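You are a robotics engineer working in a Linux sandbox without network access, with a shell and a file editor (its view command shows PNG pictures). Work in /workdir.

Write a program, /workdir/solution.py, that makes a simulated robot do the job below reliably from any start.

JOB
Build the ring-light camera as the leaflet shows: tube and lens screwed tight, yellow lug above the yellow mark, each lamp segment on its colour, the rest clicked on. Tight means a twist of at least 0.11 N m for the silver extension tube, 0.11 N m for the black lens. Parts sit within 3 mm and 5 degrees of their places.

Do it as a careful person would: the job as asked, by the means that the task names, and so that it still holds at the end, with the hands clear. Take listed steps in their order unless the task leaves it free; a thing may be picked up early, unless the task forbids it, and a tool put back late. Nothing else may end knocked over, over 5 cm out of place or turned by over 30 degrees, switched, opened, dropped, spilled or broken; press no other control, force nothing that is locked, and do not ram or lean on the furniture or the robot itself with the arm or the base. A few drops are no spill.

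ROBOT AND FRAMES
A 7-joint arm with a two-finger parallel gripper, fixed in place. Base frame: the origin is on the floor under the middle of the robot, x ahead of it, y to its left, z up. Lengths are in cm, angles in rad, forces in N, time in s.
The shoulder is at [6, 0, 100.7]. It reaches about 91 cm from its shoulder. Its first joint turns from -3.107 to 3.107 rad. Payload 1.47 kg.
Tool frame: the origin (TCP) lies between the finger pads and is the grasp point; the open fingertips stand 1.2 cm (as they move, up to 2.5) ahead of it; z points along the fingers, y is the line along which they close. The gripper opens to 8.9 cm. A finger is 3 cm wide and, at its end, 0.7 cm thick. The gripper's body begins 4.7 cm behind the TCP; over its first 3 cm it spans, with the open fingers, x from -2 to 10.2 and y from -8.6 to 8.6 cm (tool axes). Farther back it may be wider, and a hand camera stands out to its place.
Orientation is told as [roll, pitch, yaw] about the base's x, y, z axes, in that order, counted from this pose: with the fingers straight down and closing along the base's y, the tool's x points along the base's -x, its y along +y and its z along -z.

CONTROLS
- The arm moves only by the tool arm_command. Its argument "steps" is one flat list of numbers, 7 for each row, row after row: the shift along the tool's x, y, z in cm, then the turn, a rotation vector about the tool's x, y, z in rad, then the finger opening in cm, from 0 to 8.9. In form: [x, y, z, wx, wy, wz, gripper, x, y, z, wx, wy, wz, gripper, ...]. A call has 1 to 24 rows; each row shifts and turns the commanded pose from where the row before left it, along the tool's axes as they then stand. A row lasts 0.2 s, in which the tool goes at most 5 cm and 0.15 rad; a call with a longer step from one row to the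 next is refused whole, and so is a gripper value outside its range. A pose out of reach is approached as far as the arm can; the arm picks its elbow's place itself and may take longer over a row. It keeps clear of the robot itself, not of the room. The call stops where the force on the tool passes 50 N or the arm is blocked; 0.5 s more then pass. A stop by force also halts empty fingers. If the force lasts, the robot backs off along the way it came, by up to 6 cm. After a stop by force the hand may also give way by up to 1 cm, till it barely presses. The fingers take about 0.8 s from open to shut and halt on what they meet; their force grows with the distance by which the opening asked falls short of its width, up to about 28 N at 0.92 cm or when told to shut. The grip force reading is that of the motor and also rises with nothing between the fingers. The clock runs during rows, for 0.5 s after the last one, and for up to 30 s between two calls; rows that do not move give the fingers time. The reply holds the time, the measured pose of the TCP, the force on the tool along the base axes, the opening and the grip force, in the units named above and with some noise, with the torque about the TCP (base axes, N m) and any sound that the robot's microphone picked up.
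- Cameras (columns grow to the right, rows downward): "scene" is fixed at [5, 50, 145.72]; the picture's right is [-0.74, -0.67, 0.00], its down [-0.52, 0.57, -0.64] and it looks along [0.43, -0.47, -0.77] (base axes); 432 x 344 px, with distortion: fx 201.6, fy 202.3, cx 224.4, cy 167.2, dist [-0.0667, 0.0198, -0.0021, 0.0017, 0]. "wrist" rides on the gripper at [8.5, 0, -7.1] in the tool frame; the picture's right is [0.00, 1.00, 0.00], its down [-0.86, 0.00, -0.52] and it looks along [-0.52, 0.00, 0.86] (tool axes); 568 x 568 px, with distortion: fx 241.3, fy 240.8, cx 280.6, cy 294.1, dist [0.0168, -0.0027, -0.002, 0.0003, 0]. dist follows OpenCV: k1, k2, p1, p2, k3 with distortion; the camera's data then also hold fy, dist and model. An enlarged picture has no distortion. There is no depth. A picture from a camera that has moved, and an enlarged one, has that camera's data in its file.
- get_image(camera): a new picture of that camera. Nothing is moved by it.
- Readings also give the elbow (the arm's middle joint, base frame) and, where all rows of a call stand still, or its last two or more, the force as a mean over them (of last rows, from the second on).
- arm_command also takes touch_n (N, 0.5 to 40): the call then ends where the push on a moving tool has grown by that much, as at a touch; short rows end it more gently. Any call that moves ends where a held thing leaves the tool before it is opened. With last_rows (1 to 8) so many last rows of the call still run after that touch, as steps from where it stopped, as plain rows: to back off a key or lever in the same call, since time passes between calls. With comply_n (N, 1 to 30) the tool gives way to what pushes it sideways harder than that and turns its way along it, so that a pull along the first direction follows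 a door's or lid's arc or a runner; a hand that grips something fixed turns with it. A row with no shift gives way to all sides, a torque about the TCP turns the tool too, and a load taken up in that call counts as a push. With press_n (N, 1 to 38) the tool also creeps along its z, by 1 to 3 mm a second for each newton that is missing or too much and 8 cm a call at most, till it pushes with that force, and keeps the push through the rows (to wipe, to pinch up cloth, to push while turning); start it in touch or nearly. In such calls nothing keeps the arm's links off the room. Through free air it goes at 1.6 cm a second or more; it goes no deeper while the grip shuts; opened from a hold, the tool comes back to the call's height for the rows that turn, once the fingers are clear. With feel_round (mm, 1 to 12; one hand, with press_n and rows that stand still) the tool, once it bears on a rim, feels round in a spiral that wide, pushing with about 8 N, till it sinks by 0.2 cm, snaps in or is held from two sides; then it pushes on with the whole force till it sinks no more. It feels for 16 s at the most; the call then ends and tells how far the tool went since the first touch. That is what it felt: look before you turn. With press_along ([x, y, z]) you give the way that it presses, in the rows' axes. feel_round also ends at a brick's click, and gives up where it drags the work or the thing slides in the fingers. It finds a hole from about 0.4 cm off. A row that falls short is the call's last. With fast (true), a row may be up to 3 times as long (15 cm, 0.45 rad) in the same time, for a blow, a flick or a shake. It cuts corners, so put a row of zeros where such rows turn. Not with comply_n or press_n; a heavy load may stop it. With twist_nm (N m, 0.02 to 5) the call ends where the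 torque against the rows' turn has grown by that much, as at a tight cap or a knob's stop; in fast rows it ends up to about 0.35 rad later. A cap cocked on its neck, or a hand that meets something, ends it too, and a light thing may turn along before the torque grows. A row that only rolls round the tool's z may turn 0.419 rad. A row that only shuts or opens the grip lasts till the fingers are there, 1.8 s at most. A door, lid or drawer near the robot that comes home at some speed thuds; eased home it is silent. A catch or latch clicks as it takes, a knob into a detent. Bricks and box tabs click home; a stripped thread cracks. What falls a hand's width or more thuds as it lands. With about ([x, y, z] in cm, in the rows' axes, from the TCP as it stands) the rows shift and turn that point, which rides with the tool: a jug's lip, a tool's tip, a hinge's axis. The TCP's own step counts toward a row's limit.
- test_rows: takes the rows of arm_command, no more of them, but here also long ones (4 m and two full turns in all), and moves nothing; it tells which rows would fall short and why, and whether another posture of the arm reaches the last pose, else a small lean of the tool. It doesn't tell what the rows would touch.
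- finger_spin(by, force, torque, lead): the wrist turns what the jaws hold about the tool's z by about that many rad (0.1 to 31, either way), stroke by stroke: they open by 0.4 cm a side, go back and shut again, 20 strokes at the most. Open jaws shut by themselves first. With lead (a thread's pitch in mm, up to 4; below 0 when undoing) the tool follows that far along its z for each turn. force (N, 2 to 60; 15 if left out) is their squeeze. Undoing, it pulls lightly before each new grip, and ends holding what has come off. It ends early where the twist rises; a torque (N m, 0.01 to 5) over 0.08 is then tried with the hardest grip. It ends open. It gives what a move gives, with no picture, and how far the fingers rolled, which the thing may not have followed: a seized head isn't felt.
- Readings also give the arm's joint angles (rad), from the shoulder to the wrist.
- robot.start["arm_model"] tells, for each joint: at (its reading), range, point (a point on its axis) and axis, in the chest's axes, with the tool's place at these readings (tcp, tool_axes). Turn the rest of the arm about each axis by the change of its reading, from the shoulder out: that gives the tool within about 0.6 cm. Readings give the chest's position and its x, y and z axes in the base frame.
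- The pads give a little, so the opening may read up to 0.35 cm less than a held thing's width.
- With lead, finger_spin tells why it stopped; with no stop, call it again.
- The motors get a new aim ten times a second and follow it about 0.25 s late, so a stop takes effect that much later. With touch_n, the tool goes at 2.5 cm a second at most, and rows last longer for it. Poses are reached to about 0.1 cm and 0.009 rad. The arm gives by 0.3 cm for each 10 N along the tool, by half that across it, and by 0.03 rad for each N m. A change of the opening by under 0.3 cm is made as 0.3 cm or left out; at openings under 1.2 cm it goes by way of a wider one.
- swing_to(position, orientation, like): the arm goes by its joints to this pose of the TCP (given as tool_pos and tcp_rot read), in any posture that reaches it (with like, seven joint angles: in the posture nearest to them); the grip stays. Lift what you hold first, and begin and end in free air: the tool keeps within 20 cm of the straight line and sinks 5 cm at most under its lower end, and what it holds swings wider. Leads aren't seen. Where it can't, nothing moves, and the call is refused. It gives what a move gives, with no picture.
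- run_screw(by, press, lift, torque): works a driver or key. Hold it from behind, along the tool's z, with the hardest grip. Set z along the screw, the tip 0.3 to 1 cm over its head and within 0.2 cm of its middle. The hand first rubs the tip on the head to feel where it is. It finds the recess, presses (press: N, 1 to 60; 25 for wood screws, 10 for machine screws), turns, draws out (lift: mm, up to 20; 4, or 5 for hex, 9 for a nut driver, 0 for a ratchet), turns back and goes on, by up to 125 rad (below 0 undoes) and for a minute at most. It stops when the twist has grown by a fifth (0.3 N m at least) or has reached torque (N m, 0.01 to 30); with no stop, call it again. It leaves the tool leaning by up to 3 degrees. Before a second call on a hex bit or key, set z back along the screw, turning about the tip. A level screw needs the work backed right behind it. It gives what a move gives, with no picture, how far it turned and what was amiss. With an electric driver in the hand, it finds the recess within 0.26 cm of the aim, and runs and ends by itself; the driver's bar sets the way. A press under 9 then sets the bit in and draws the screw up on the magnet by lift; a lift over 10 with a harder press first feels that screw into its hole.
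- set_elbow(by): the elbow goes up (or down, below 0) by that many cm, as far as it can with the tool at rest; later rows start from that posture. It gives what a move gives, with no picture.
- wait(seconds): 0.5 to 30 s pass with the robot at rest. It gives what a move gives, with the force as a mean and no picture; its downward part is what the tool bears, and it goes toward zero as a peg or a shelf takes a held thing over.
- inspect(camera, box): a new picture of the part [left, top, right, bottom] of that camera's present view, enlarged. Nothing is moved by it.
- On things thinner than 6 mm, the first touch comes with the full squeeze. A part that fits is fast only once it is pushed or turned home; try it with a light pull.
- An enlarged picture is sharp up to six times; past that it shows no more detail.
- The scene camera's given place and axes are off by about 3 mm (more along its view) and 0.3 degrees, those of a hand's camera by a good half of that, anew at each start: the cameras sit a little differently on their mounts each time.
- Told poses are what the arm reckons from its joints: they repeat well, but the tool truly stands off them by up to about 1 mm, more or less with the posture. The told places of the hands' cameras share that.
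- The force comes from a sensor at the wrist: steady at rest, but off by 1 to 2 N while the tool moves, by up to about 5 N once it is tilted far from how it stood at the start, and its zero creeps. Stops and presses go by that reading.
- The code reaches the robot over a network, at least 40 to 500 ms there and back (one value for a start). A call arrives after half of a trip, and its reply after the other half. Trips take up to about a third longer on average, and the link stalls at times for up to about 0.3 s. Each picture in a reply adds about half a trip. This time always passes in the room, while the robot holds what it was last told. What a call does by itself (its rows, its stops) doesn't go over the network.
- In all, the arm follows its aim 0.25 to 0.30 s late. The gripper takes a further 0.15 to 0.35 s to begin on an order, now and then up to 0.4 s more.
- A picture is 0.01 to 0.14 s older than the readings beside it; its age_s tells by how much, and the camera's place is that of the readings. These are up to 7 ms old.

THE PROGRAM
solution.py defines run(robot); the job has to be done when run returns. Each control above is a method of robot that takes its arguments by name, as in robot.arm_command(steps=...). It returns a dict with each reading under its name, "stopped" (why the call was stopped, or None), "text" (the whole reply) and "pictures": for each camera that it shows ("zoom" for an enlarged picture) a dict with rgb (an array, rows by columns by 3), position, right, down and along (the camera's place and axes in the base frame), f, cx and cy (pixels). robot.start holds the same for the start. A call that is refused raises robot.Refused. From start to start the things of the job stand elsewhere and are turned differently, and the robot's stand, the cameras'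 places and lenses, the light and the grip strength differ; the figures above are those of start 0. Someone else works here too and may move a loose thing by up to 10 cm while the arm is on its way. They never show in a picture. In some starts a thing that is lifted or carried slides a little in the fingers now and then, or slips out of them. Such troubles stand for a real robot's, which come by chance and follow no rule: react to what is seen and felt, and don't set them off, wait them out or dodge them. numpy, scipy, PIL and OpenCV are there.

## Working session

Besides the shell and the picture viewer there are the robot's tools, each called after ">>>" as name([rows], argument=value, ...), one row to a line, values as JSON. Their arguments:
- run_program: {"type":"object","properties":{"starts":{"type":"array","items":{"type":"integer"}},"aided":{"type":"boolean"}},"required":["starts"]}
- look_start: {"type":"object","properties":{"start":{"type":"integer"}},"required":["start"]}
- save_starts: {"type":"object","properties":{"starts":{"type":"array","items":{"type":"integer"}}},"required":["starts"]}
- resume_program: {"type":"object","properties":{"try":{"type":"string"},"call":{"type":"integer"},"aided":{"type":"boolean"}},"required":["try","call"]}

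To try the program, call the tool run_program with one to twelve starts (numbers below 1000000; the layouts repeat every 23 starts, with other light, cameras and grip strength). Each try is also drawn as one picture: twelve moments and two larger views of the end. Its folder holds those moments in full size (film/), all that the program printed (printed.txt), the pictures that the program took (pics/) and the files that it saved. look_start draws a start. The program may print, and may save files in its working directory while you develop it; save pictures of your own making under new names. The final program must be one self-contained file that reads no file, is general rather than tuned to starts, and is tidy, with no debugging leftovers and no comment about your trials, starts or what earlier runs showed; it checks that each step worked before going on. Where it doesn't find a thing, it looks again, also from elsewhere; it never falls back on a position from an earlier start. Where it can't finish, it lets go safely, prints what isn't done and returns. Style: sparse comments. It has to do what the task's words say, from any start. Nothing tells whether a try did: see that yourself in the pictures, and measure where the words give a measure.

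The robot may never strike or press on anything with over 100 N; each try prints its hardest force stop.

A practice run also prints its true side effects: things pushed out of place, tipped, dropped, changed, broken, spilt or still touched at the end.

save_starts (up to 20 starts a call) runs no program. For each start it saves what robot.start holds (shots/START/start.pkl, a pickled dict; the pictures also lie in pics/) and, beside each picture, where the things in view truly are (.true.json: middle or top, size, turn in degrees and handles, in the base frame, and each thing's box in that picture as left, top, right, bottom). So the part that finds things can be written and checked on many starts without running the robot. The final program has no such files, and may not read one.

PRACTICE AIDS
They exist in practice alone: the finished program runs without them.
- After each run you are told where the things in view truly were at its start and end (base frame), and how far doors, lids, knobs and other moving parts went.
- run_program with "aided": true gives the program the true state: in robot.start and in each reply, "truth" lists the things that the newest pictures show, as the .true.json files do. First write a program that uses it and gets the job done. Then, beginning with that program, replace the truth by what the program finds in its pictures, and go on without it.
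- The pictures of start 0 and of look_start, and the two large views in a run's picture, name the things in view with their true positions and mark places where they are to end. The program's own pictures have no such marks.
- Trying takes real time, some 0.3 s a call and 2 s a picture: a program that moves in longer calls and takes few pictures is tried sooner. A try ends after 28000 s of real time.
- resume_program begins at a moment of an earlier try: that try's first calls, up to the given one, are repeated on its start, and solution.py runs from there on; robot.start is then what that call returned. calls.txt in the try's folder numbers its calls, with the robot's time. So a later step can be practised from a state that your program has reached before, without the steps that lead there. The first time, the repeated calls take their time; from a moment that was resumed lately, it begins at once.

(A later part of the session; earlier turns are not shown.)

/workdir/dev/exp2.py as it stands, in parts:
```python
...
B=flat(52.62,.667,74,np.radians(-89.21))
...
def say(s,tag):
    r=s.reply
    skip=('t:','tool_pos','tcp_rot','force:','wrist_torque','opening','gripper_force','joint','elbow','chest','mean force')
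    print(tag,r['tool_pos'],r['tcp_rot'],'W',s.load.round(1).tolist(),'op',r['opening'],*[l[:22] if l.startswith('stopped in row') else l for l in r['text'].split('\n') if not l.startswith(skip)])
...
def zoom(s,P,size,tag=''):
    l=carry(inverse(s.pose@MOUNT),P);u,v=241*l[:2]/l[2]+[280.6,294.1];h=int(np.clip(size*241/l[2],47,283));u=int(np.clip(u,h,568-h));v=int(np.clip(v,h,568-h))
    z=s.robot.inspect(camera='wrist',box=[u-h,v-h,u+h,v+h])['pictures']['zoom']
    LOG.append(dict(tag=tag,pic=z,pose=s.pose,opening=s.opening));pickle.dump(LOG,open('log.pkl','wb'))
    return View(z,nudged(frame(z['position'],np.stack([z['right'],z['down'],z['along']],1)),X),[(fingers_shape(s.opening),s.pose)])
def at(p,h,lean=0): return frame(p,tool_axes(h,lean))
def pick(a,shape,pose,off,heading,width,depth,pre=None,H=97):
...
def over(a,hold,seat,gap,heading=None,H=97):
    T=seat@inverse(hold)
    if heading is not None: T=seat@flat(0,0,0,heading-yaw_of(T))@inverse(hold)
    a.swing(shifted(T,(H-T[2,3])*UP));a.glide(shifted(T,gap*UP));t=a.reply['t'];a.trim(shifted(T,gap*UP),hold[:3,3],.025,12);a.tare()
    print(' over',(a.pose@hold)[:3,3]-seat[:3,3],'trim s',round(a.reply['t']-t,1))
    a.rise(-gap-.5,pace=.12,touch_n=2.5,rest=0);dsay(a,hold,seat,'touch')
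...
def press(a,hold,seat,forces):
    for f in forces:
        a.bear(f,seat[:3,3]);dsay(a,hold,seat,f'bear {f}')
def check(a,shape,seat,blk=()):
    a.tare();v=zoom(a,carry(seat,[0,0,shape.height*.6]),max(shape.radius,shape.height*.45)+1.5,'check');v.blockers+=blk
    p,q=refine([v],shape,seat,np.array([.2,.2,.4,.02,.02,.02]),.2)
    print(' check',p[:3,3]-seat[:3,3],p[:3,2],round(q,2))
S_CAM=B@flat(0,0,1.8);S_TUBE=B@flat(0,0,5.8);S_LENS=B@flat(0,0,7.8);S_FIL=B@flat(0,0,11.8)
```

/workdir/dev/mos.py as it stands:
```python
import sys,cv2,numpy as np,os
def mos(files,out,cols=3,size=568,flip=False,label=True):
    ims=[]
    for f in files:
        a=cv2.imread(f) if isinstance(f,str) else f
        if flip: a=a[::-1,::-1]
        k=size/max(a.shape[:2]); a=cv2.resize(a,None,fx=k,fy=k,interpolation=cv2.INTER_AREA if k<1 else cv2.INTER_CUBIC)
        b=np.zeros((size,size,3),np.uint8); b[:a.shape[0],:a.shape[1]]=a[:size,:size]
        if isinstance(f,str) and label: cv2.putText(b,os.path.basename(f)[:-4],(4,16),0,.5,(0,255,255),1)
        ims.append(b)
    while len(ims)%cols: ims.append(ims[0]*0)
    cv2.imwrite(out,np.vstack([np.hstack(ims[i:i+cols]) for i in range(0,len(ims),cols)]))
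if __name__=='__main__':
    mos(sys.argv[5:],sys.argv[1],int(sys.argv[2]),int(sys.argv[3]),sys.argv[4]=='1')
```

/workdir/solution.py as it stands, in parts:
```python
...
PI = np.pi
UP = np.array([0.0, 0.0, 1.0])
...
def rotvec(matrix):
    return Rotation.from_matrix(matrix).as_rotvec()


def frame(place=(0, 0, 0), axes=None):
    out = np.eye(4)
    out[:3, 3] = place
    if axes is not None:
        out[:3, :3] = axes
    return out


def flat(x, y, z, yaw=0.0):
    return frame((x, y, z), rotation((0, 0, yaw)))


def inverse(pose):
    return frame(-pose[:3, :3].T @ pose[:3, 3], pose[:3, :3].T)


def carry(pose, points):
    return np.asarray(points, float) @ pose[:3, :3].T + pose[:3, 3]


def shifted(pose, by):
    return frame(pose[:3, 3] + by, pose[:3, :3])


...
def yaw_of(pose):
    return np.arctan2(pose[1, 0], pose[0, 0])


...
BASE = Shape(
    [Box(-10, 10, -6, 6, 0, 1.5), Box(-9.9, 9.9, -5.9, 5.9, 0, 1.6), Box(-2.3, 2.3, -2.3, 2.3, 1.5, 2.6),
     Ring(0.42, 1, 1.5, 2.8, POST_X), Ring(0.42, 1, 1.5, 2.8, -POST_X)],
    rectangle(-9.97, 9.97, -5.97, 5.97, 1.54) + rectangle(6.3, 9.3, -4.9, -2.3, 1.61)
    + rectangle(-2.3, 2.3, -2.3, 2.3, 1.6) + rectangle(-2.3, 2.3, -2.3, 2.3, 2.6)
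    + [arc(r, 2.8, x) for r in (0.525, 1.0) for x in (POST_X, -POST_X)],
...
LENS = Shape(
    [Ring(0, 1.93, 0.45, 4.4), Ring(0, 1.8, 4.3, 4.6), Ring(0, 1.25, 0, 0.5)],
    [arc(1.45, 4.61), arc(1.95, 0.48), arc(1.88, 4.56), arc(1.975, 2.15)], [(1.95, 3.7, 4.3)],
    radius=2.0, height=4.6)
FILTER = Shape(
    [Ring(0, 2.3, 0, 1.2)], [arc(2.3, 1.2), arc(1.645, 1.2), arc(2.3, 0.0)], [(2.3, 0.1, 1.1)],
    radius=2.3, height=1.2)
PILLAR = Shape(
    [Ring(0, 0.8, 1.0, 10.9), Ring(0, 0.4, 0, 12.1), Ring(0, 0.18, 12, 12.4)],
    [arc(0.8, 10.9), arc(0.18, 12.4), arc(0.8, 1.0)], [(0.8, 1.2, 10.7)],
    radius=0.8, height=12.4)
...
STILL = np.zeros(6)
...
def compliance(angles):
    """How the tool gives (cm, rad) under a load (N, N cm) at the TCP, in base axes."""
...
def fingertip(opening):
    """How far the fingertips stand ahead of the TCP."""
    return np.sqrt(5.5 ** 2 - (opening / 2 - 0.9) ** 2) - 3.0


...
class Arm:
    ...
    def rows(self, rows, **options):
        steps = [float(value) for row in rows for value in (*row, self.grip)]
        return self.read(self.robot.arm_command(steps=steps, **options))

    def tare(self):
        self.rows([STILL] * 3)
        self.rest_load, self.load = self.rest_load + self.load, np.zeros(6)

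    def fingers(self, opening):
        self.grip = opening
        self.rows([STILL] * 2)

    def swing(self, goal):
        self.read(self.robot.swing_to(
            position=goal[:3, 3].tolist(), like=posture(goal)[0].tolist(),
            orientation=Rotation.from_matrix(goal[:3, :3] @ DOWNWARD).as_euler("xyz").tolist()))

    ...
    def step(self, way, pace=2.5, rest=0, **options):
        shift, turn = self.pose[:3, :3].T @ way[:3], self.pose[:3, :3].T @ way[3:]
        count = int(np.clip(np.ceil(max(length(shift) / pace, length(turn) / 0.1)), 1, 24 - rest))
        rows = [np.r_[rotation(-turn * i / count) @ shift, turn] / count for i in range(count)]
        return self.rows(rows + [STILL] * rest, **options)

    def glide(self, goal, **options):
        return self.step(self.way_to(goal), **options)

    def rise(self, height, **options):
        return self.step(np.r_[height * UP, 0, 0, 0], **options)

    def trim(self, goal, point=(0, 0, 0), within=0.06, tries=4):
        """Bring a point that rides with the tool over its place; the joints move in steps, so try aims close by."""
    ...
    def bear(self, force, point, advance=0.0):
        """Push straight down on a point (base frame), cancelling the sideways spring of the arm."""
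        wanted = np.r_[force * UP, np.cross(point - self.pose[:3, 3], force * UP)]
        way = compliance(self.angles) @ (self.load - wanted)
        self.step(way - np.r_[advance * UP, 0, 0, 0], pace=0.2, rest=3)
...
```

>>> resume_program(try="runs/009_start21", call=60)

```text
start 21: the program ran to its end; ended at 177 s after 19 calls; force stops 0; side effects: rc tube is still touched; picture: runs/010_start21/film.png
truly, at the start (base frame, cm): camera base middle [52.6, 0.7, 75.4], turned -89.0 degrees; ring housing middle [54.8, -27.1, 74.6], turned -84.0 degrees; white lamp segment middle [30.9, -1.8, 74.5], turned 97.0 degrees; blue lamp segment middle [49.4, -43.3, 74.5], turned -5.0 degrees; red lamp segment middle [37.5, -16.2, 74.5], turned 53.0 degrees; green lamp segment middle [41.4, -34.2, 74.5], turned -145.0 degrees; blue camera middle [62.2, 18.7, 76.2], turned -77.0 degrees; silver extension tube middle [39.4, 0.2, 75.2], turned 121.0 degrees; black lens middle [35.9, 13.2, 76.3], turned 105.0 degrees; brass-rimmed filter middle [35.1, 44.4, 74.6], turned 172.0 degrees; pillar middle [52.6, 20.5, 80.9], turned -90.0 degrees; pillar middle [52.6, 15.5, 80.9], turned -90.0 degrees; white diffuser ring middle [56.7, 35.1, 74.8], turned -128.0 degrees; leaflet middle [77.9, -5.6, 87.3], turned -94.0 degrees
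truly, at the end (base frame, cm): camera base middle [52.6, 0.7, 75.4], turned -89.0 degrees; ring housing middle [54.8, -27.1, 74.6], turned -84.0 degrees; white lamp segment middle [30.9, -1.8, 74.5], turned 97.0 degrees; blue lamp segment middle [49.4, -43.3, 74.5], turned -5.0 degrees; red lamp segment middle [37.5, -16.2, 74.5], turned 53.0 degrees; green lamp segment middle [41.4, -34.2, 74.5], turned -145.0 degrees; blue camera middle [52.5, 0.7, 78.2], turned -89.0 degrees; silver extension tube middle [52.5, 0.7, 81.2], turned -38.0 degrees; black lens middle [35.9, 13.2, 76.3], turned 105.0 degrees; brass-rimmed filter middle [35.1, 44.4, 74.6], turned 172.0 degrees; pillar middle [52.6, 20.5, 80.9], turned -90.0 degrees; pillar middle [52.6, 15.5, 80.9], turned -90.0 degrees; white diffuser ring middle [56.7, 35.1, 74.8], turned -128.0 degrees; leaflet middle [77.9, -5.6, 87.3], turned -94.0 degrees
start [52.63, 0.63, 83.16] [-0.024, -0.012, 2.575] W [0.2, 0.4, 0.0, 1.0, 2.0, 0.0] op 3.33 heard: snap
dict_keys(['stopped', 'text', 't', 'tool_pos', 'tcp_rot', 'force', 'mean force', 'wrist_torque', 'opening', 'gripper_force', 'joint angles', 'elbow', "joints allow a turn about the tool's z of", 'chest position', 'chest axes', 'heard', 'pictures', 'arm_model'])
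pull -2 [52.63, 0.64, 83.17] [-0.024, -0.012, 2.575] W [0.8, -0.1, -2.6, 5.0, -1.0, -1.0] op 3.33
pull -4 [52.64, 0.64, 83.17] [-0.024, -0.014, 2.576] W [-1.8, 0.4, -4.4, 5.0, 3.0, 3.0] op 3.33
pull 0 [52.62, 0.64, 83.17] [-0.026, -0.011, 2.573] W [1.9, -1.2, 0.1, 3.0, 5.0, -4.0] op 3.33
turn [52.62, 0.64, 83.16] [-0.026, -0.009, 2.557] W [2.7, -1.5, 0.1, 3.0, -1.0, 0.0] op 3.33
turn [52.58, 0.64, 83.18] [-0.029, -0.01, 2.529] W [1.9, -1.4, 1.2, -8.0, -11.0, -1.0] op 3.33 heard: pop
turn [52.54, 0.64, 83.15] [-0.026, -0.012, 2.512] W [2.2, -0.3, 1.6, 7.0, -7.0, 0.0] op 3.33
turn [52.54, 0.65, 83.15] [-0.027, -0.011, 2.494] W [1.4, -1.8, 2.4, 2.0, -4.0, 0.0] op 3.33
turn [52.53, 0.65, 83.15] [-0.026, -0.011, 2.474] W [1.4, -1.7, 2.7, 1.0, -8.0, 0.0] op 3.33
turn [52.53, 0.64, 83.15] [-0.026, -0.011, 2.457] W [1.0, -0.8, 2.7, 4.0, -3.0, 0.0] op 3.33
turn [52.55, 0.64, 83.14] [-0.024, -0.014, 2.431] W [0.8, -0.9, 2.8, 3.0, 2.0, 0.0] op 3.33
turn [52.54, 0.65, 83.15] [-0.025, -0.012, 2.414] W [1.9, -1.1, 2.3, 1.0, -2.0, -1.0] op 3.33
pull -2 [52.65, 0.6, 83.28] [-0.023, -0.016, 2.414] W [-0.6, -0.2, -1.0, 5.0, 6.0, -2.0] op 3.33
pull -4 [52.66, 0.62, 83.4] [-0.019, -0.017, 2.414] W [-2.0, -0.8, -2.2, -2.0, 11.0, -2.0] op 3.33
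pull 0 [52.58, 0.6, 83.33] [-0.023, -0.014, 2.407] W [-0.1, -0.0, -1.8, 3.0, -7.0, 0.0] op 3.33
unturn [52.54, 0.58, 83.31] [-0.028, -0.012, 2.416] W [1.5, 0.4, -1.4, 11.0, -12.0, -2.0] op 3.33
unturn [52.58, 0.56, 83.3] [-0.025, -0.021, 2.424] W [1.2, -0.2, -0.9, 1.0, -10.0, -2.0] op 3.28
unturn [52.58, 0.58, 83.29] [-0.024, -0.019, 2.437] W [0.2, 0.0, -0.4, -1.0, -3.0, -3.0] op 3.28
unturn [52.58, 0.58, 83.33] [-0.024, -0.019, 2.445] W [0.4, -0.2, -2.0, 2.0, 0.0, -1.0] op 3.28
```

```bash
cd /workdir; head -34 runs/009_start21/calls.txt | tail -18| tr '\n' ';'; cat > dev/e4.py <<'E'
def want(a,W,P):
    W=np.array(W,float);W[3:]+=np.cross(P-a.pose[:3,3],W[:3])
    a.step(compliance(a.angles)@(a.load-W),pace=.2,rest=3)
    print(' Msock',(a.load[3:]+np.cross(a.pose[:3,3]-S_CAM[:3,3],a.load[:3])).round(0),a.load[:3].round(1),a.reply.get('heard',''))
    return 'pop' in str(a.reply.get('heard'))
def run(robot):
    a=Arm(robot);a.grip=0;say(a,'start');P=S_CAM[:3,3]
    for name,W,Q in(('Mx',[0,0,0,12,0,0],P),('Fx7',[1.5,0,0,0,0,0],P+7*UP),('Mz',[0,0,0,0,0,8],P),('pull',[0,0,-3,0,0,0],P)):
        print(name)
        for k in range(1,8):
            if want(a,k*np.array(W),Q):break
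        want(a,STILL,P);want(a,[0,0,22,0,0,0],P);want(a,STILL,P)
E
cat src/[a-e]_*.py dev/exp2.py dev/e4.py > solution.py
```

```text
17 24.4 s arm_command;18 27.3 s arm_command;19 28.7 s arm_command;20 30.3 s arm_command;21 31.8 s arm_command;22 33.4 s arm_command;23 35.0 s arm_command;24 36.6 s arm_command;25 39.4 s arm_command;26 41.0 s arm_command;27 42.3 s arm_command;28 43.5 s arm_command;29 43.6 s inspect;30 45.3 s arm_command;31 46.7 s swing_to;32 48.9 s arm_command;33 50.1 s arm_command;34 50.9 s arm_command;
```

>>> resume_program(try="runs/009_start21", call=25)

```text
start 21: the program ran to its end; ended at 103 s after 38 calls; force stops 0; side effects: rc camera is still touched; picture: runs/011_start21/film.png
truly, at the start (base frame, cm): camera base middle [52.6, 0.7, 75.4], turned -89.0 degrees; ring housing middle [54.8, -27.1, 74.6], turned -84.0 degrees; white lamp segment middle [30.9, -1.8, 74.5], turned 97.0 degrees; blue lamp segment middle [49.4, -43.3, 74.5], turned -5.0 degrees; red lamp segment middle [37.5, -16.2, 74.5], turned 53.0 degrees; green lamp segment middle [41.4, -34.2, 74.5], turned -145.0 degrees; blue camera middle [62.2, 18.7, 76.2], turned -77.0 degrees; silver extension tube middle [39.4, 0.2, 75.2], turned 121.0 degrees; black lens middle [35.9, 13.2, 76.3], turned 105.0 degrees; brass-rimmed filter middle [35.1, 44.4, 74.6], turned 172.0 degrees; pillar middle [52.6, 20.5, 80.9], turned -90.0 degrees; pillar middle [52.6, 15.5, 80.9], turned -90.0 degrees; white diffuser ring middle [56.7, 35.1, 74.8], turned -128.0 degrees; leaflet middle [77.9, -5.6, 87.3], turned -94.0 degrees
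truly, at the end (base frame, cm): camera base middle [52.6, 0.7, 75.4], turned -89.0 degrees; ring housing middle [54.8, -27.1, 74.6], turned -84.0 degrees; white lamp segment middle [30.9, -1.8, 74.5], turned 97.0 degrees; blue lamp segment middle [49.4, -43.3, 74.5], turned -5.0 degrees; red lamp segment middle [37.5, -16.2, 74.5], turned 53.0 degrees; green lamp segment middle [41.4, -34.2, 74.5], turned -145.0 degrees; blue camera middle [52.5, 0.7, 78.1], turned -89.0 degrees; silver extension tube middle [39.4, 0.2, 75.2], turned 121.0 degrees; black lens middle [35.9, 13.2, 76.3], turned 105.0 degrees; brass-rimmed filter middle [35.1, 44.4, 74.6], turned 172.0 degrees; pillar middle [52.6, 20.5, 80.9], turned -90.0 degrees; pillar middle [52.6, 15.5, 80.9], turned -90.0 degrees; white diffuser ring middle [56.7, 35.1, 74.8], turned -128.0 degrees; leaflet middle [77.9, -5.6, 87.3], turned -94.0 degrees
start [52.6, 0.67, 79.75] [-0.005, -0.005, 1.58] W [1.1, 0.4, 0.7, -3.0, -4.0, -1.0] op 4.0
Mx
 Msock [ -3. -10.  -2.] [-1.5 -0.6 -1.3] 
 Msock [29.  7. -1.] [-0.6 -0.7 -0.3] 
 Msock [30.  2. 29.] [1.7 0.  1.7] 
 Msock [ 23.  16. -31.] [ 1.4 -0.2  0.4] 
 Msock [41. -9. 19.] [-2.3  1.  -1.1] 
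 Msock [39.  5.  3.] [-0.2  0.5 -0.5] 
 Msock [44. 11. -0.] [2.1 1.1 1.1] 
 Msock [ 4. -6.  0.] [-1.  -0.4 -1.2] 
 Msock [-8. -6. -3.] [-2.4  0.1 20.1] 
 Msock [16. -4. -0.] [ 2.2 -0.7  2.1] 
Fx7
 Msock [ 0. 11. -2.] [2.3 0.6 1.8] 
 Msock [-2.  5. -1.] [1.1 0.2 0.6] 
 Msock [-8. 34.  0.] [ 6.2  0.1 -1.9] 
 Msock [-9. 52. -0.] [5.2 0.2 0.1] 
 Msock [-1. 31.  3.] [ 6.8 -0.7  0.8] 
 Msock [-8. 39. -3.] [7.9 1.1 0.2] 
 Msock [15. 50.  4.] [ 9.3 -0.4 -0.1] 
 Msock [-19.  43.   2.] [2.  0.2 0.4] 
 Msock [-7.  2. -1.] [-0.9  0.2 19.6] 
 Msock [  5. -28.   4.] [-0.9  0.1  2.6] 
Mz
 Msock [-3. -6. -0.] [0.4 0.2 0.3] 
 Msock [11. 27.  2.] [ 0.1 -0.9 -1.6] 
 Msock [ 2.  1. 24.] [-1.1 -1.  -0.6] 
 Msock [-5.  3. 47.] [0.2 2.3 1.8] 
 Msock [-9.  0. 28.] [0.5 0.9 0.2] 
 Msock [-1.  4. 55.] [ 0.2 -0.3  0. ] 
 Msock [-3.  3. 51.] [ 0.1 -0.4 -0.1] 
 Msock [3. 4. 6.] [ 1.1 -1.6 -0.4] 
 Msock [12.  3. -2.] [-1.9 -0.1 19.8] 
 Msock [-1.  9. -1.] [2.2 0.2 1.8] 
pull
 Msock [ -7. -16.  -3.] [-1.5  1.4 -3.4] 
 Msock [-11.  -2.   2.] [-2.5 -0.5 -5.8] 
 Msock [ -2. -11.   2.] [ -1.2  -0.6 -10.6] 
 Msock [ -1. -13.  -1.] [ -2.3  -1.  -11.4] 
 Msock [-1. -4. -2.] [-5.7  0.7 -2.4] pop
 Msock [-7.  0. -2.] [ 1.9  0.1 -0.7] 
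 Msock [-5. -1. -3.] [ 3.2  1.  12.1] 
 Msock [-1. -1. -0.] [ 0.4 -0.2  2.9]
```

```bash
cd /workdir; cat > dev/e4.py <<'E'
def s2(a,tag): print(tag,(a.pose[:3,3]-[52.6,.7,83.12]).round(2).tolist(),a.load.round(1).tolist(),a.opening,a.reply['gripper_force'],a.reply.get('heard',''),a.reply['stopped'] or '')
def run(robot):
    a=Arm(robot);a.fingers(2.9);a.tare();s2(a,'start');P=S_TUBE[:3,3]
    a.rise(-.35,rest=2);s2(a,'down')
    for i in range(4): a.rise(-.08,rest=2);s2(a,'down')
    a.bear(-2,P);s2(a,'pull');a.bear(3,P);s2(a,'push');a.bear(3,P);s2(a,'push')
    def back():
        a.fingers(4.4);turn=-2.4-a.angles[6];n=int(abs(turn)/.4)+1;a.rows([[0,0,0,0,0,turn/n]]*n);s2(a,'back');a.fingers(2.9);s2(a,'shut');print(a.angles)
    for k in range(4):
        while a.angles[6]<1.8:
            a.rows([[0,0,.2/PI/2*.1,0,0,.2]]*4+[STILL]*2,twist_nm=.1);s2(a,'turn')
            if a.reply['stopped']:return
        back()
E
cat src/[a-e]_*.py dev/exp2.py dev/e4.py > solution.py
```

```text
(no output)
```

>>> resume_program(try="runs/009_start21", call=50)

```text
start 21: the program ran to its end; ended at 140 s after 41 calls; force stops 0; side effects: rc tube is still touched; picture: runs/012_start21/film.png
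truly, at the start (base frame, cm): camera base middle [52.6, 0.7, 75.4], turned -89.0 degrees; ring housing middle [54.8, -27.1, 74.6], turned -84.0 degrees; white lamp segment middle [30.9, -1.8, 74.5], turned 97.0 degrees; blue lamp segment middle [49.4, -43.3, 74.5], turned -5.0 degrees; red lamp segment middle [37.5, -16.2, 74.5], turned 53.0 degrees; green lamp segment middle [41.4, -34.2, 74.5], turned -145.0 degrees; blue camera middle [62.2, 18.7, 76.2], turned -77.0 degrees; silver extension tube middle [39.4, 0.2, 75.2], turned 121.0 degrees; black lens middle [35.9, 13.2, 76.3], turned 105.0 degrees; brass-rimmed filter middle [35.1, 44.4, 74.6], turned 172.0 degrees; pillar middle [52.6, 20.5, 80.9], turned -90.0 degrees; pillar middle [52.6, 15.5, 80.9], turned -90.0 degrees; white diffuser ring middle [56.7, 35.1, 74.8], turned -128.0 degrees; leaflet middle [77.9, -5.6, 87.3], turned -94.0 degrees
truly, at the end (base frame, cm): camera base middle [52.6, 0.7, 75.4], turned -89.0 degrees; ring housing middle [54.8, -27.1, 74.6], turned -84.0 degrees; white lamp segment middle [30.9, -1.8, 74.5], turned 97.0 degrees; blue lamp segment middle [49.4, -43.3, 74.5], turned -5.0 degrees; red lamp segment middle [37.5, -16.2, 74.5], turned 53.0 degrees; green lamp segment middle [41.4, -34.2, 74.5], turned -145.0 degrees; blue camera middle [52.5, 0.7, 78.1], turned -89.0 degrees; silver extension tube middle [52.5, 0.7, 81.2], turned -33.0 degrees; black lens middle [35.9, 13.2, 76.3], turned 105.0 degrees; brass-rimmed filter middle [35.1, 44.4, 74.6], turned 172.0 degrees; pillar middle [52.6, 20.5, 80.9], turned -90.0 degrees; pillar middle [52.6, 15.5, 80.9], turned -90.0 degrees; white diffuser ring middle [56.7, 35.1, 74.8], turned -128.0 degrees; leaflet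 middle [77.9, -5.6, 87.3], turned -94.0 degrees
, -0.4, -2.0, -3.0, 0.0] 3.28 15.0  
down [-0.02, 0.01, 0.26] [1.9, 0.6, -0.6, -2.0, -1.0, 0.0] 3.28 14.9  
down [-0.02, 0.01, 0.26] [-0.2, 0.4, 2.8, -3.0, -1.0, 0.0] 3.28 15.2  
pull [0.04, 0.03, 0.46] [-0.8, -0.4, -0.8, -3.0, 5.0, 0.0] 3.28 15.4  
push [-0.03, -0.02, 0.26] [0.0, 0.2, 0.9, 0.0, -7.0, -1.0] 3.28 15.2  
push [-0.04, -0.03, 0.26] [0.1, 0.7, 3.8, -3.0, 0.0, -2.0] 3.28 14.1  
turn [0.0, 0.0, 0.26] [0.2, 0.7, 3.6, -1.0, -3.0, 0.0] 3.28 15.3  
back [-0.11, 0.06, 0.08] [0.2, 0.5, 0.5, -7.0, 1.0, -1.0] 4.45 0.1  
shut [-0.12, 0.04, 0.09] [0.2, 1.0, 0.3, 4.0, -4.0, -1.0] 3.28 15.7 pop 
[-0.339  0.197  0.358  2.236 -0.096  0.728 -2.316]
turn [-0.03, 0.03, 0.12] [2.2, 1.1, 0.2, 5.0, -22.0, 1.0] 3.28 16.0  
turn [-0.01, -0.01, 0.13] [2.3, 1.6, 2.1, -1.0, -15.0, 2.0] 3.28 15.6  
turn [-0.07, -0.02, 0.19] [0.8, 0.6, 3.2, 7.0, -1.0, 2.0] 3.28 15.5  
turn [-0.06, -0.01, 0.18] [1.9, 1.2, 2.8, 7.0, -19.0, -2.0] 3.28 15.5  
turn [-0.06, -0.01, 0.16] [2.7, -0.3, 2.4, 2.0, -24.0, 1.0] 3.28 16.0  
turn [-0.12, -0.04, 0.15] [0.2, 0.1, 3.6, -4.0, -6.0, 0.0] 3.28 15.3  
back [-0.07, 0.02, 0.07] [-0.4, -0.1, -0.0, -1.0, -5.0, -1.0] 4.4 0.0  
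shut [-0.08, 0.04, 0.07] [-0.2, 0.2, 0.4, -1.0, -2.0, 0.0] 3.28 13.0  
[-0.295  0.199  0.316  2.229 -0.093  0.733 -2.304]
turn [-0.06, 0.04, 0.06] [1.8, 0.8, 0.4, 4.0, -14.0, 0.0] 3.28 13.4  
turn [-0.08, -0.02, 0.06] [0.9, 0.3, 0.6, -1.0, -7.0, 1.0] 3.28 12.9  
turn [-0.08, 0.02, 0.06] [1.2, 0.9, 0.4, 0.0, -16.0, 2.0] 3.28 13.1  
turn [-0.08, 0.04, 0.06] [1.1, 0.8, 0.4, 5.0, -11.0, -2.0] 3.28 13.4  
turn [-0.09, -0.01, 0.06] [2.3, 1.0, 0.3, -1.0, -17.0, -1.0] 3.28 13.0  
turn [-0.11, 0.0, 0.04] [1.1, 0.2, 0.5, 0.0, -7.0, -2.0] 3.28 13.0  
back [-0.1, -0.01, 0.09] [-0.1, -0.1, 0.2, 0.0, -3.0, 1.0] 4.4 0.0  
shut [-0.1, 0.0, 0.09] [-0.0, 0.1, 0.3, 0.0, -3.0, 0.0] 3.19 10.7  
[-0.271  0.197  0.29   2.229 -0.082  0.735 -2.304]
turn [-0.11, 0.02, 0.09] [0.8, 0.5, 0.6, 2.0, -15.0, 2.0] 3.19 10.6  
turn [-0.08, 0.01, 0.07] [0.5, 0.6, 0.6, -6.0, 3.0, -1.0] 3.19 9.9  
turn [-0.1, 0.06, 0.09] [0.3, 1.1, 0.3, 7.0, -1.0, 0.0] 3.19 10.0  
turn [-0.05, 0.01, 0.08] [2.1, 1.4, 0.3, 7.0, -15.0, 2.0] 3.19 10.3  
turn [-0.06, -0.01, 0.09] [1.7, 0.2, 0.3, -7.0, -18.0, -1.0] 3.19 9.7  
turn [-0.06, 0.03, 0.07] [1.1, 0.4, 0.2, -1.0, -6.0, -1.0] 3.19 10.1  
back [-0.06, 0.03, 0.09] [-0.7, 0.3, 0.3, -4.0, -12.0, -1.0] 4.37 0.1  
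shut [-0.05, 0.01, 0.09] [-0.3, 0.3, 0.3, -4.0, -8.0, -1.0] 3.25 11.3  
[-0.321  0.202  0.342  2.225 -0.101  0.738 -2.286]
```

```bash
cd /workdir; tail -2 runs/012_start21/calls.txt; cat > dev/e4.py <<'E'
def s2(a,tag): print(tag,(a.pose[:3,3]-[52.6,.7,83.12]).round(2).tolist(),a.load.round(0).astype(int).tolist(),a.angles[6],a.reply.get('heard',''),(a.reply['stopped'] or '')[:30])
def run(robot):
    a=Arm(robot);P=S_TUBE[:3,3]
    a.fingers(4.4);a.trim(at([52.6,.68,83.3],yaw_of(a.pose)),within=.03,tries=8);a.tare()
    a.fingers(3.6);a.fingers(3.2);a.fingers(2.8);s2(a,'shut')
    for f in(12,22,3,3): a.bear(f,P);s2(a,'push')
    while a.angles[6]<2.4:
        a.rows([[0,0,.1/PI/2*.08,0,0,.1]]*8+[STILL]*2,twist_nm=.06);s2(a,'turn')
        if a.reply['stopped']:break
    print(a.reply['stopped'])
    for i in range(12):
        a.rows([[0,0,0,0,0,.018]]+[STILL]*3);s2(a,'fine')
        if abs(a.load[5])>25:break
E
cat src/[a-e]_*.py dev/exp2.py dev/e4.py > solution.py
```

```text
90 138.2 s arm_command
91 140.2 s arm_command
```

>>> resume_program(try="runs/012_start21", call=91)

```text
start 21: the program ran to its end; ended at 173 s after 23 calls; force stops 0; side effects: rc camera is still touched; rc tube is still touched; picture: runs/013_start21/film.png
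truly, at the start (base frame, cm): camera base middle [52.6, 0.7, 75.4], turned -89.0 degrees; ring housing middle [54.8, -27.1, 74.6], turned -84.0 degrees; white lamp segment middle [30.9, -1.8, 74.5], turned 97.0 degrees; blue lamp segment middle [49.4, -43.3, 74.5], turned -5.0 degrees; red lamp segment middle [37.5, -16.2, 74.5], turned 53.0 degrees; green lamp segment middle [41.4, -34.2, 74.5], turned -145.0 degrees; blue camera middle [62.2, 18.7, 76.2], turned -77.0 degrees; silver extension tube middle [39.4, 0.2, 75.2], turned 121.0 degrees; black lens middle [35.9, 13.2, 76.3], turned 105.0 degrees; brass-rimmed filter middle [35.1, 44.4, 74.6], turned 172.0 degrees; pillar middle [52.6, 20.5, 80.9], turned -90.0 degrees; pillar middle [52.6, 15.5, 80.9], turned -90.0 degrees; white diffuser ring middle [56.7, 35.1, 74.8], turned -128.0 degrees; leaflet middle [77.9, -5.6, 87.3], turned -94.0 degrees
truly, at the end (base frame, cm): camera base middle [52.6, 0.7, 75.4], turned -89.0 degrees; ring housing middle [54.8, -27.1, 74.6], turned -84.0 degrees; white lamp segment middle [30.9, -1.8, 74.5], turned 97.0 degrees; blue lamp segment middle [49.4, -43.3, 74.5], turned -5.0 degrees; red lamp segment middle [37.5, -16.2, 74.5], turned 53.0 degrees; green lamp segment middle [41.4, -34.2, 74.5], turned -145.0 degrees; blue camera middle [52.5, 0.7, 78.1], turned -90.0 degrees; silver extension tube middle [52.5, 0.7, 81.2], turned -41.0 degrees; black lens middle [35.9, 13.2, 76.3], turned 105.0 degrees; brass-rimmed filter middle [35.1, 44.4, 74.6], turned 172.0 degrees; pillar middle [52.6, 20.5, 80.9], turned -90.0 degrees; pillar middle [52.6, 15.5, 80.9], turned -90.0 degrees; white diffuser ring middle [56.7, 35.1, 74.8], turned -128.0 degrees; leaflet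 middle [77.9, -5.6, 87.3], turned -94.0 degrees
shut [-0.05, -0.01, 0.18] [0, 0, 0, 1, -3, 1] -2.295  
push [-0.09, 0.0, 0.06] [1, 1, 9, 0, -5, -1] -2.295  
push [-0.16, 0.05, -0.43] [2, 0, 12, -1, -8, 2] -2.29  
push [-0.17, 0.04, -0.41] [2, 0, 4, -3, -7, 2] -2.292  
push [-0.15, 0.04, -0.41] [1, 1, 3, -1, -3, 0] -2.292  
turn [-0.12, 0.06, -0.38] [1, 0, 0, -1, -4, 0] -2.29  stopped in row 2: the torque g
stopped in row 2: the torque grew by the amount asked; the commanded pose is now the measured one
fine [-0.12, 0.05, -0.38] [0, 0, 0, -3, -1, 3] -2.267  
fine [-0.11, 0.07, -0.38] [1, 0, 0, -4, -5, 6] -2.251  
fine [-0.11, 0.07, -0.38] [0, 0, 0, -3, -6, 8] -2.238  
fine [-0.1, 0.05, -0.39] [0, 0, 0, -2, -2, 11] -2.222  
fine [-0.1, 0.05, -0.39] [0, 0, 0, -4, 0, 11] -2.203  
fine [-0.09, 0.05, -0.39] [0, 0, 0, -6, -3, 13] -2.187  
fine [-0.11, 0.05, -0.38] [1, 1, 0, -6, -5, 14] -2.171  
fine [-0.1, 0.04, -0.38] [0, 0, 2, -5, 2, 15] -2.15  
fine [-0.11, 0.05, -0.38] [1, 1, 2, -7, -7, 16] -2.133  
fine [-0.11, 0.04, -0.38] [1, 1, 3, 1, -5, 18] -2.121  
fine [-0.11, 0.04, -0.37] [1, 1, 3, -2, -2, 15] -2.098  
fine [-0.1, 0.05, -0.37] [1, 1, 3, -1, -5, 15] -2.077
```

```bash
cd /workdir; tail -1 runs/013_start21/calls.txt; cat >> dev/exp2.py <<'E'
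def s2(a,tag,ref=(0,0,0)): print(tag,(a.pose[:3,3]-ref).round(2).tolist(),a.load.round(0).astype(int).tolist(),a.reply.get('heard',''),(a.reply['stopped'] or '')[:17])
def dsay(a,hold,seat,tag): s2(a,tag,a.pose[:3,3]-((a.pose@hold)[:3,3]-seat[:3,3]))
def top(a,P,w,heading,forces=(10,18,26),swing=False):
    T=at(np.array(P)+fingertip(w)*UP,heading);a.grip=w
    if swing:a.rise(97-a.pose[2,3]);a.swing(shifted(T,(97-T[2,3])*UP))
    a.glide(shifted(T,.8*UP));a.tare();a.rise(-1.3,pace=.15,touch_n=2.5);s2(a,'top',T[:3,3])
    for f in forces:
        a.bear(f,np.array(P));s2(a,f'top{f}',T[:3,3])
    a.bear(0,np.array(P));a.rise(3)
def turn(a,P,angle,per,lead=0.,**kw):
    n=max(1,int(np.ceil(abs(angle)/per)));T=a.pose
    d=inverse(T)@frame(P)@flat(0,0,-lead*angle/n/2/PI,-angle/n)@frame(-P)@T
    a.rows([np.r_[d[:3,3],rotvec(d[:3,:3])]]*n+[STILL]*2,**kw)
def screw(a,P,w):
    tot=0;z=a.pose[2,3];ref=np.r_[P[:2],z];az=np.arctan2(P[1],P[0]-6)
    for k in range(6):
        y0=a.angles[6]
        while a.angles[6]<2.2:
            turn(a,P,min(2.6,2.5-a.angles[6]),.2,.1,twist_nm=.07);s2(a,'turn',ref)
            if a.reply['stopped']:break
        tot+=a.angles[6]-y0
        if a.reply['stopped']:break
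        a.fingers(w+1);T=at([*P[:2],z-tot/2/PI*.1],az+2.6);turn(a,P,-2.6-a.angles[6],.4);T=at(T[:3,3],yaw_of(a.pose));a.trim(T,within=.04,tries=6);a.tare();a.fingers(w+.1);a.fingers(w-.4);s2(a,'shut',ref)
    print('total',tot);a.fingers(0);s2(a,'hard',ref)
    for i in range(12):
        turn(a,P,.036,.1);s2(a,'fine',ref)
        if a.load[5]>22:break
    a.bear(0,P);a.fingers(w+1.5);s2(a,'open',ref)
E
cat > dev/e4.py <<'E'
def run(robot):
    a=Arm(robot);a.fingers(4.6);a.rise(4)
    top(a,carry(S_TUBE,[0,0,2.4]),2.0,yaw_of(a.pose))
    hold=pick(a,LENS,flat(35.988,13.133,74),(0,0),D(100),3.9,1.8)
    a.fingers(3.5);over(a,hold,S_LENS,.8,D(150));press(a,hold,S_LENS,(3,))
    screw(a,S_LENS[:3,3],3.9);a.rise(5);check(a,LENS,S_LENS)
    hold=pick(a,FILTER,flat(35.153,44.305,74),(0,0),D(0),4.6,.15)
    over(a,hold,S_FIL,1.2,D(-90));press(a,hold,S_FIL,(4,8,12,16,20,0))
    a.fingers(6);a.rise(3);check(a,FILTER,S_FIL)
    for y,s in((15.404,1),(20.404,-1)):
        S=B@flat(s*7.8,0,1.8)
        hold=pick(a,PILLAR,flat(52.66,y,74.7),(0,0),D(90*s),1.6,8,H=103)
        over(a,hold,S,1.4,D(-90),103);zoom(a,S[:3,3]+2*UP,2);press(a,hold,S,(4,8,12,16,20,0))
        a.fingers(4);a.rise(6);check(a,PILLAR,S,[(BASE,B)])
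E
cat src/[a-e]_*.py dev/exp2.py dev/e4.py > solution.py
```

```text
114 173.3 s arm_command
```

>>> resume_program(try="runs/013_start21", call=114)

```text
start 21: the program ran to its end; ended at 449 s after 174 calls; force stops 0; side effects: none; picture: runs/014_start21/film.png
truly, at the start (base frame, cm): camera base middle [52.6, 0.7, 75.4], turned -89.0 degrees; ring housing middle [54.8, -27.1, 74.6], turned -84.0 degrees; white lamp segment middle [30.9, -1.8, 74.5], turned 97.0 degrees; blue lamp segment middle [49.4, -43.3, 74.5], turned -5.0 degrees; red lamp segment middle [37.5, -16.2, 74.5], turned 53.0 degrees; green lamp segment middle [41.4, -34.2, 74.5], turned -145.0 degrees; blue camera middle [62.2, 18.7, 76.2], turned -77.0 degrees; silver extension tube middle [39.4, 0.2, 75.2], turned 121.0 degrees; black lens middle [35.9, 13.2, 76.3], turned 105.0 degrees; brass-rimmed filter middle [35.1, 44.4, 74.6], turned 172.0 degrees; pillar middle [52.6, 20.5, 80.9], turned -90.0 degrees; pillar middle [52.6, 15.5, 80.9], turned -90.0 degrees; white diffuser ring middle [56.7, 35.1, 74.8], turned -128.0 degrees; leaflet middle [77.9, -5.6, 87.3], turned -94.0 degrees
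truly, at the end (base frame, cm): camera base middle [52.6, 0.7, 75.4], turned -89.0 degrees; ring housing middle [54.8, -27.1, 74.6], turned -84.0 degrees; white lamp segment middle [30.9, -1.8, 74.5], turned 97.0 degrees; blue lamp segment middle [49.4, -43.3, 74.5], turned -5.0 degrees; red lamp segment middle [37.5, -16.2, 74.5], turned 53.0 degrees; green lamp segment middle [41.4, -34.2, 74.5], turned -145.0 degrees; blue camera middle [52.5, 0.7, 78.0], turned -90.0 degrees; silver extension tube middle [52.5, 0.7, 81.0], turned 114.0 degrees; black lens middle [52.5, 0.7, 84.1], turned -41.0 degrees; brass-rimmed filter middle [52.5, 0.7, 86.5], turned 81.0 degrees; pillar middle [52.5, 8.5, 81.9], turned -90.0 degrees; pillar middle [52.6, -7.1, 81.9], turned 90.0 degrees; white diffuser ring middle [56.7, 35.1, 74.8], turned -128.0 degrees; leaflet middle [77.9, -5.6, 87.3], turned -94.0 degrees
1, -0.26] [0, 0, 0, 3, 5, 10]  
fine [-0.05, 0.01, -0.26] [0, 0, 0, -1, -2, 11]  
fine [-0.06, 0.01, -0.26] [0, 0, 0, 3, 2, 11]  
fine [-0.06, 0.01, -0.26] [0, 0, 0, 0, 5, 11]  
fine [-0.06, 0.02, -0.26] [0, 0, 0, 5, 1, 12]  
fine [-0.06, 0.02, -0.26] [0, 0, 0, -2, 2, 13]  
fine [-0.06, 0.02, -0.26] [0, 0, 0, 1, -4, 14]  
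fine [-0.06, 0.02, -0.26] [0, 0, 0, -1, -1, 13]  
fine [-0.06, 0.02, -0.27] [0, 0, 0, 4, 2, 17]  
fine [-0.06, 0.02, -0.27] [0, 0, 0, 3, -3, 16]  
fine [-0.07, 0.02, -0.27] [0, 0, 0, -4, 2, 17]  
open [-0.06, 0.02, -0.27] [0, 0, 0, 0, 6, 1]  
 check [-0.01  -0.014  0.013] [-0.002  0.001  1.   ] 0.71
shut [35.17, 44.28, 76.56] [0.004, -0.002, 3.142] W [-0.2, -0.4, 1.5, -5.0, 0.0, 0.0] op 4.56
 in hand [-0.025 -0.066 -0.002] [-0.001  0.001  0.   ] 0.96
 over [-0.004 -0.04   1.158] trim s 4.5
touch [0.02, -0.01, 0.38] [-1, 0, 1, 4, -2, 0]  stopped in row 9:
bear 4 [-0.08, -0.05, 0.19] [0, 0, 0, -1, -7, 0]  
bear 8 [-0.14, 0.02, 0.07] [1, 0, 5, 6, -12, 0]  
bear 12 [-0.12, 0.02, 0.05] [-1, 0, 11, 1, -2, 0]  
bear 16 [-0.14, 0.03, 0.04] [1, -1, 15, 3, -5, 0]  
bear 20 [-0.13, 0.02, -0.06] [1, 0, 18, 0, -9, 0]  
bear 0 [-0.12, 0.0, -0.03] [0, 0, 3, 3, -2, 0]  
 check [-0.043  0.008  0.064] [-0.     0.003  1.   ] 0.99
shut [52.69, 15.44, 85.21] [0.0, 0.004, -1.572] W [-0.1, 0.4, 0.1, -6.0, 1.0, -1.0] op 1.6
 in hand [-0.005 -0.052  0.013] [-0.008  0.005 -0.   ] 0.88
 over [0.014 0.005 1.443] trim s 3.6
touch [0.0, 0.03, 0.91] [0, 0, 0, 5, 0, 0]  stopped in row 7:
bear 4 [-0.05, 0.02, 0.61] [0, 1, 1, 13, -15, 1]  
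bear 8 [-0.1, 0.05, 0.29] [2, -1, 1, -15, -24, 1]  
bear 12 [-0.11, 0.07, 0.03] [2, -1, 7, -2, -17, 1]  
bear 16 [-0.01, 0.13, -0.06] [2, 1, 13, -1, -1, 3] snap 
bear 20 [-0.03, 0.13, -0.06] [0, 0, 18, -2, -9, 2]  
bear 0 [-0.03, 0.13, -0.06] [2, 0, 2, -3, -7, 1]  
 check [-0.037 -0.048 -0.116] [0.    0.002 1.   ] 0.91
shut [52.66, 20.39, 85.28] [-0.003, -0.001, 1.574] W [-0.1, 0.1, 0.2, -1.0, 4.0, -2.0] op 1.6
 in hand [ 0.045  0.085 -0.059] [0.005 0.001 0.   ] 0.67
 over [-0.018  0.031  1.371] trim s 3.7
touch [0.02, 0.01, -0.05] [0, 0, 1, -5, 7, -1]  stopped in row 14
bear 4 [-0.01, 0.02, -0.05] [1, 0, 4, 6, -4, 0]  
bear 8 [-0.01, 0.0, -0.06] [0, 1, 7, 7, -1, -1]  
bear 12 [0.03, 0.03, -0.07] [-1, -1, 12, -6, 10, -1]  
bear 16 [0.02, 0.02, -0.07] [1, 1, 14, 2, -5, -1]  
bear 20 [-0.02, 0.05, -0.15] [0, 1, 19, -11, 8, -1] snap 
bear 0 [-0.02, 0.06, -0.15] [2, 1, 3, 3, -16, -1]  
 check [ 0.016 -0.034 -0.187] [0.001 0.007 1.   ] 0.84
```

```bash
cd /workdir; D=$(ls -d runs/* | tail -1); head -c -2300 $D/printed.txt; tail -1 $D/calls.txt; python3 dev/mos.py dev/a.png 4 450 0 $(ls $D/pics/*zoom.png | tail -10 | head -8)
```

```text
top [0.01, -0.03, 0.25] [0, 0, 1, -5, 3, 1]  stopped in row 6:
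top10 [0.02, -0.02, 0.23] [0, 0, 8, 0, 3, -1]  
top18 [0.02, -0.04, 0.2] [0, 0, 17, 5, 0, -2]  
top26 [-0.02, -0.01, 0.06] [0, 0, 22, -7, 5, 0]  
shut [35.95, 13.1, 78.21] [-0.004, -0.004, -1.396] W [0.1, -0.2, 0.2, 3.0, 5.0, 1.0] op 3.89
 in hand [-0.038 -0.009  0.02 ] [-0.002 -0.     0.   ] 0.79
 over [-0.025  0.031  0.791] trim s 7.9
touch [0.01, 0.02, 0.32] [0, 0, 1, -2, -2, -1]  stopped in row 6:
bear 3 [0.0, 0.01, 0.33] [1, 1, 3, 2, -9, -2]  
turn [-0.13, 0.06, -0.04] [0, 2, 4, 25, 4, 2]  
turn [0.08, 0.05, -0.09] [-2, 2, 3, 13, 15, 1]  
shut [0.02, 0.0, -0.07] [0, 0, 0, -6, -1, 1]  
turn [-0.01, 0.0, -0.08] [-1, 2, 0, 14, 3, 3]  
turn [-0.03, 0.02, -0.11] [-1, 2, 0, 17, 11, 2]  
shut [0.01, -0.02, -0.15] [0, 0, 0, 0, 3, -1]  
turn [-0.02, -0.01, -0.17] [-1, 2, 0, 14, 4, -4]  
turn [0.0, -0.01, -0.19] [-1, 1, 0, 10, 10, -2]  
shut [0.0, -0.01, -0.2] [0, 0, 0, 1, 3, -1]  
turn [-0.02, 0.03, -0.22] [0, 0, 0, -1, -3, -4]  
turn [0.0, -0.05, -0.24] [0, 2, 0, 12, 14, -5]  
shut [0.02, -0.01, -0.26] [0, 0, 1, -4, 3, -1]  
turn [-0.04, 0.0, -0.26] [0, 0, 0, 3, 5, -6]  stopped in row 9:
total 21.63
hard [-0.04, 0.01, -0.26] [0, 0, 0, 3, 2, -3]  
fine [-0.05, 0.01, -0.26] [0, 0, 0, 1, 3, 6]  
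fine [-0.05, 0.01, -0.26] [0, 0, 0, 3, 5, 10]  
fine [-0.05, 0.01, -0.26] [0, 0, 0, -1, -2, 11]  
fine [-0.06, 0.01, -0.26] [0, 0, 0, 3, 2, 11]  
fine [-0.06, 0.01, -0.26] [0, 0, 0, 0, 5, 11]  
fine [-0.06, 0.02, -0.288 449.0 s inspect
```

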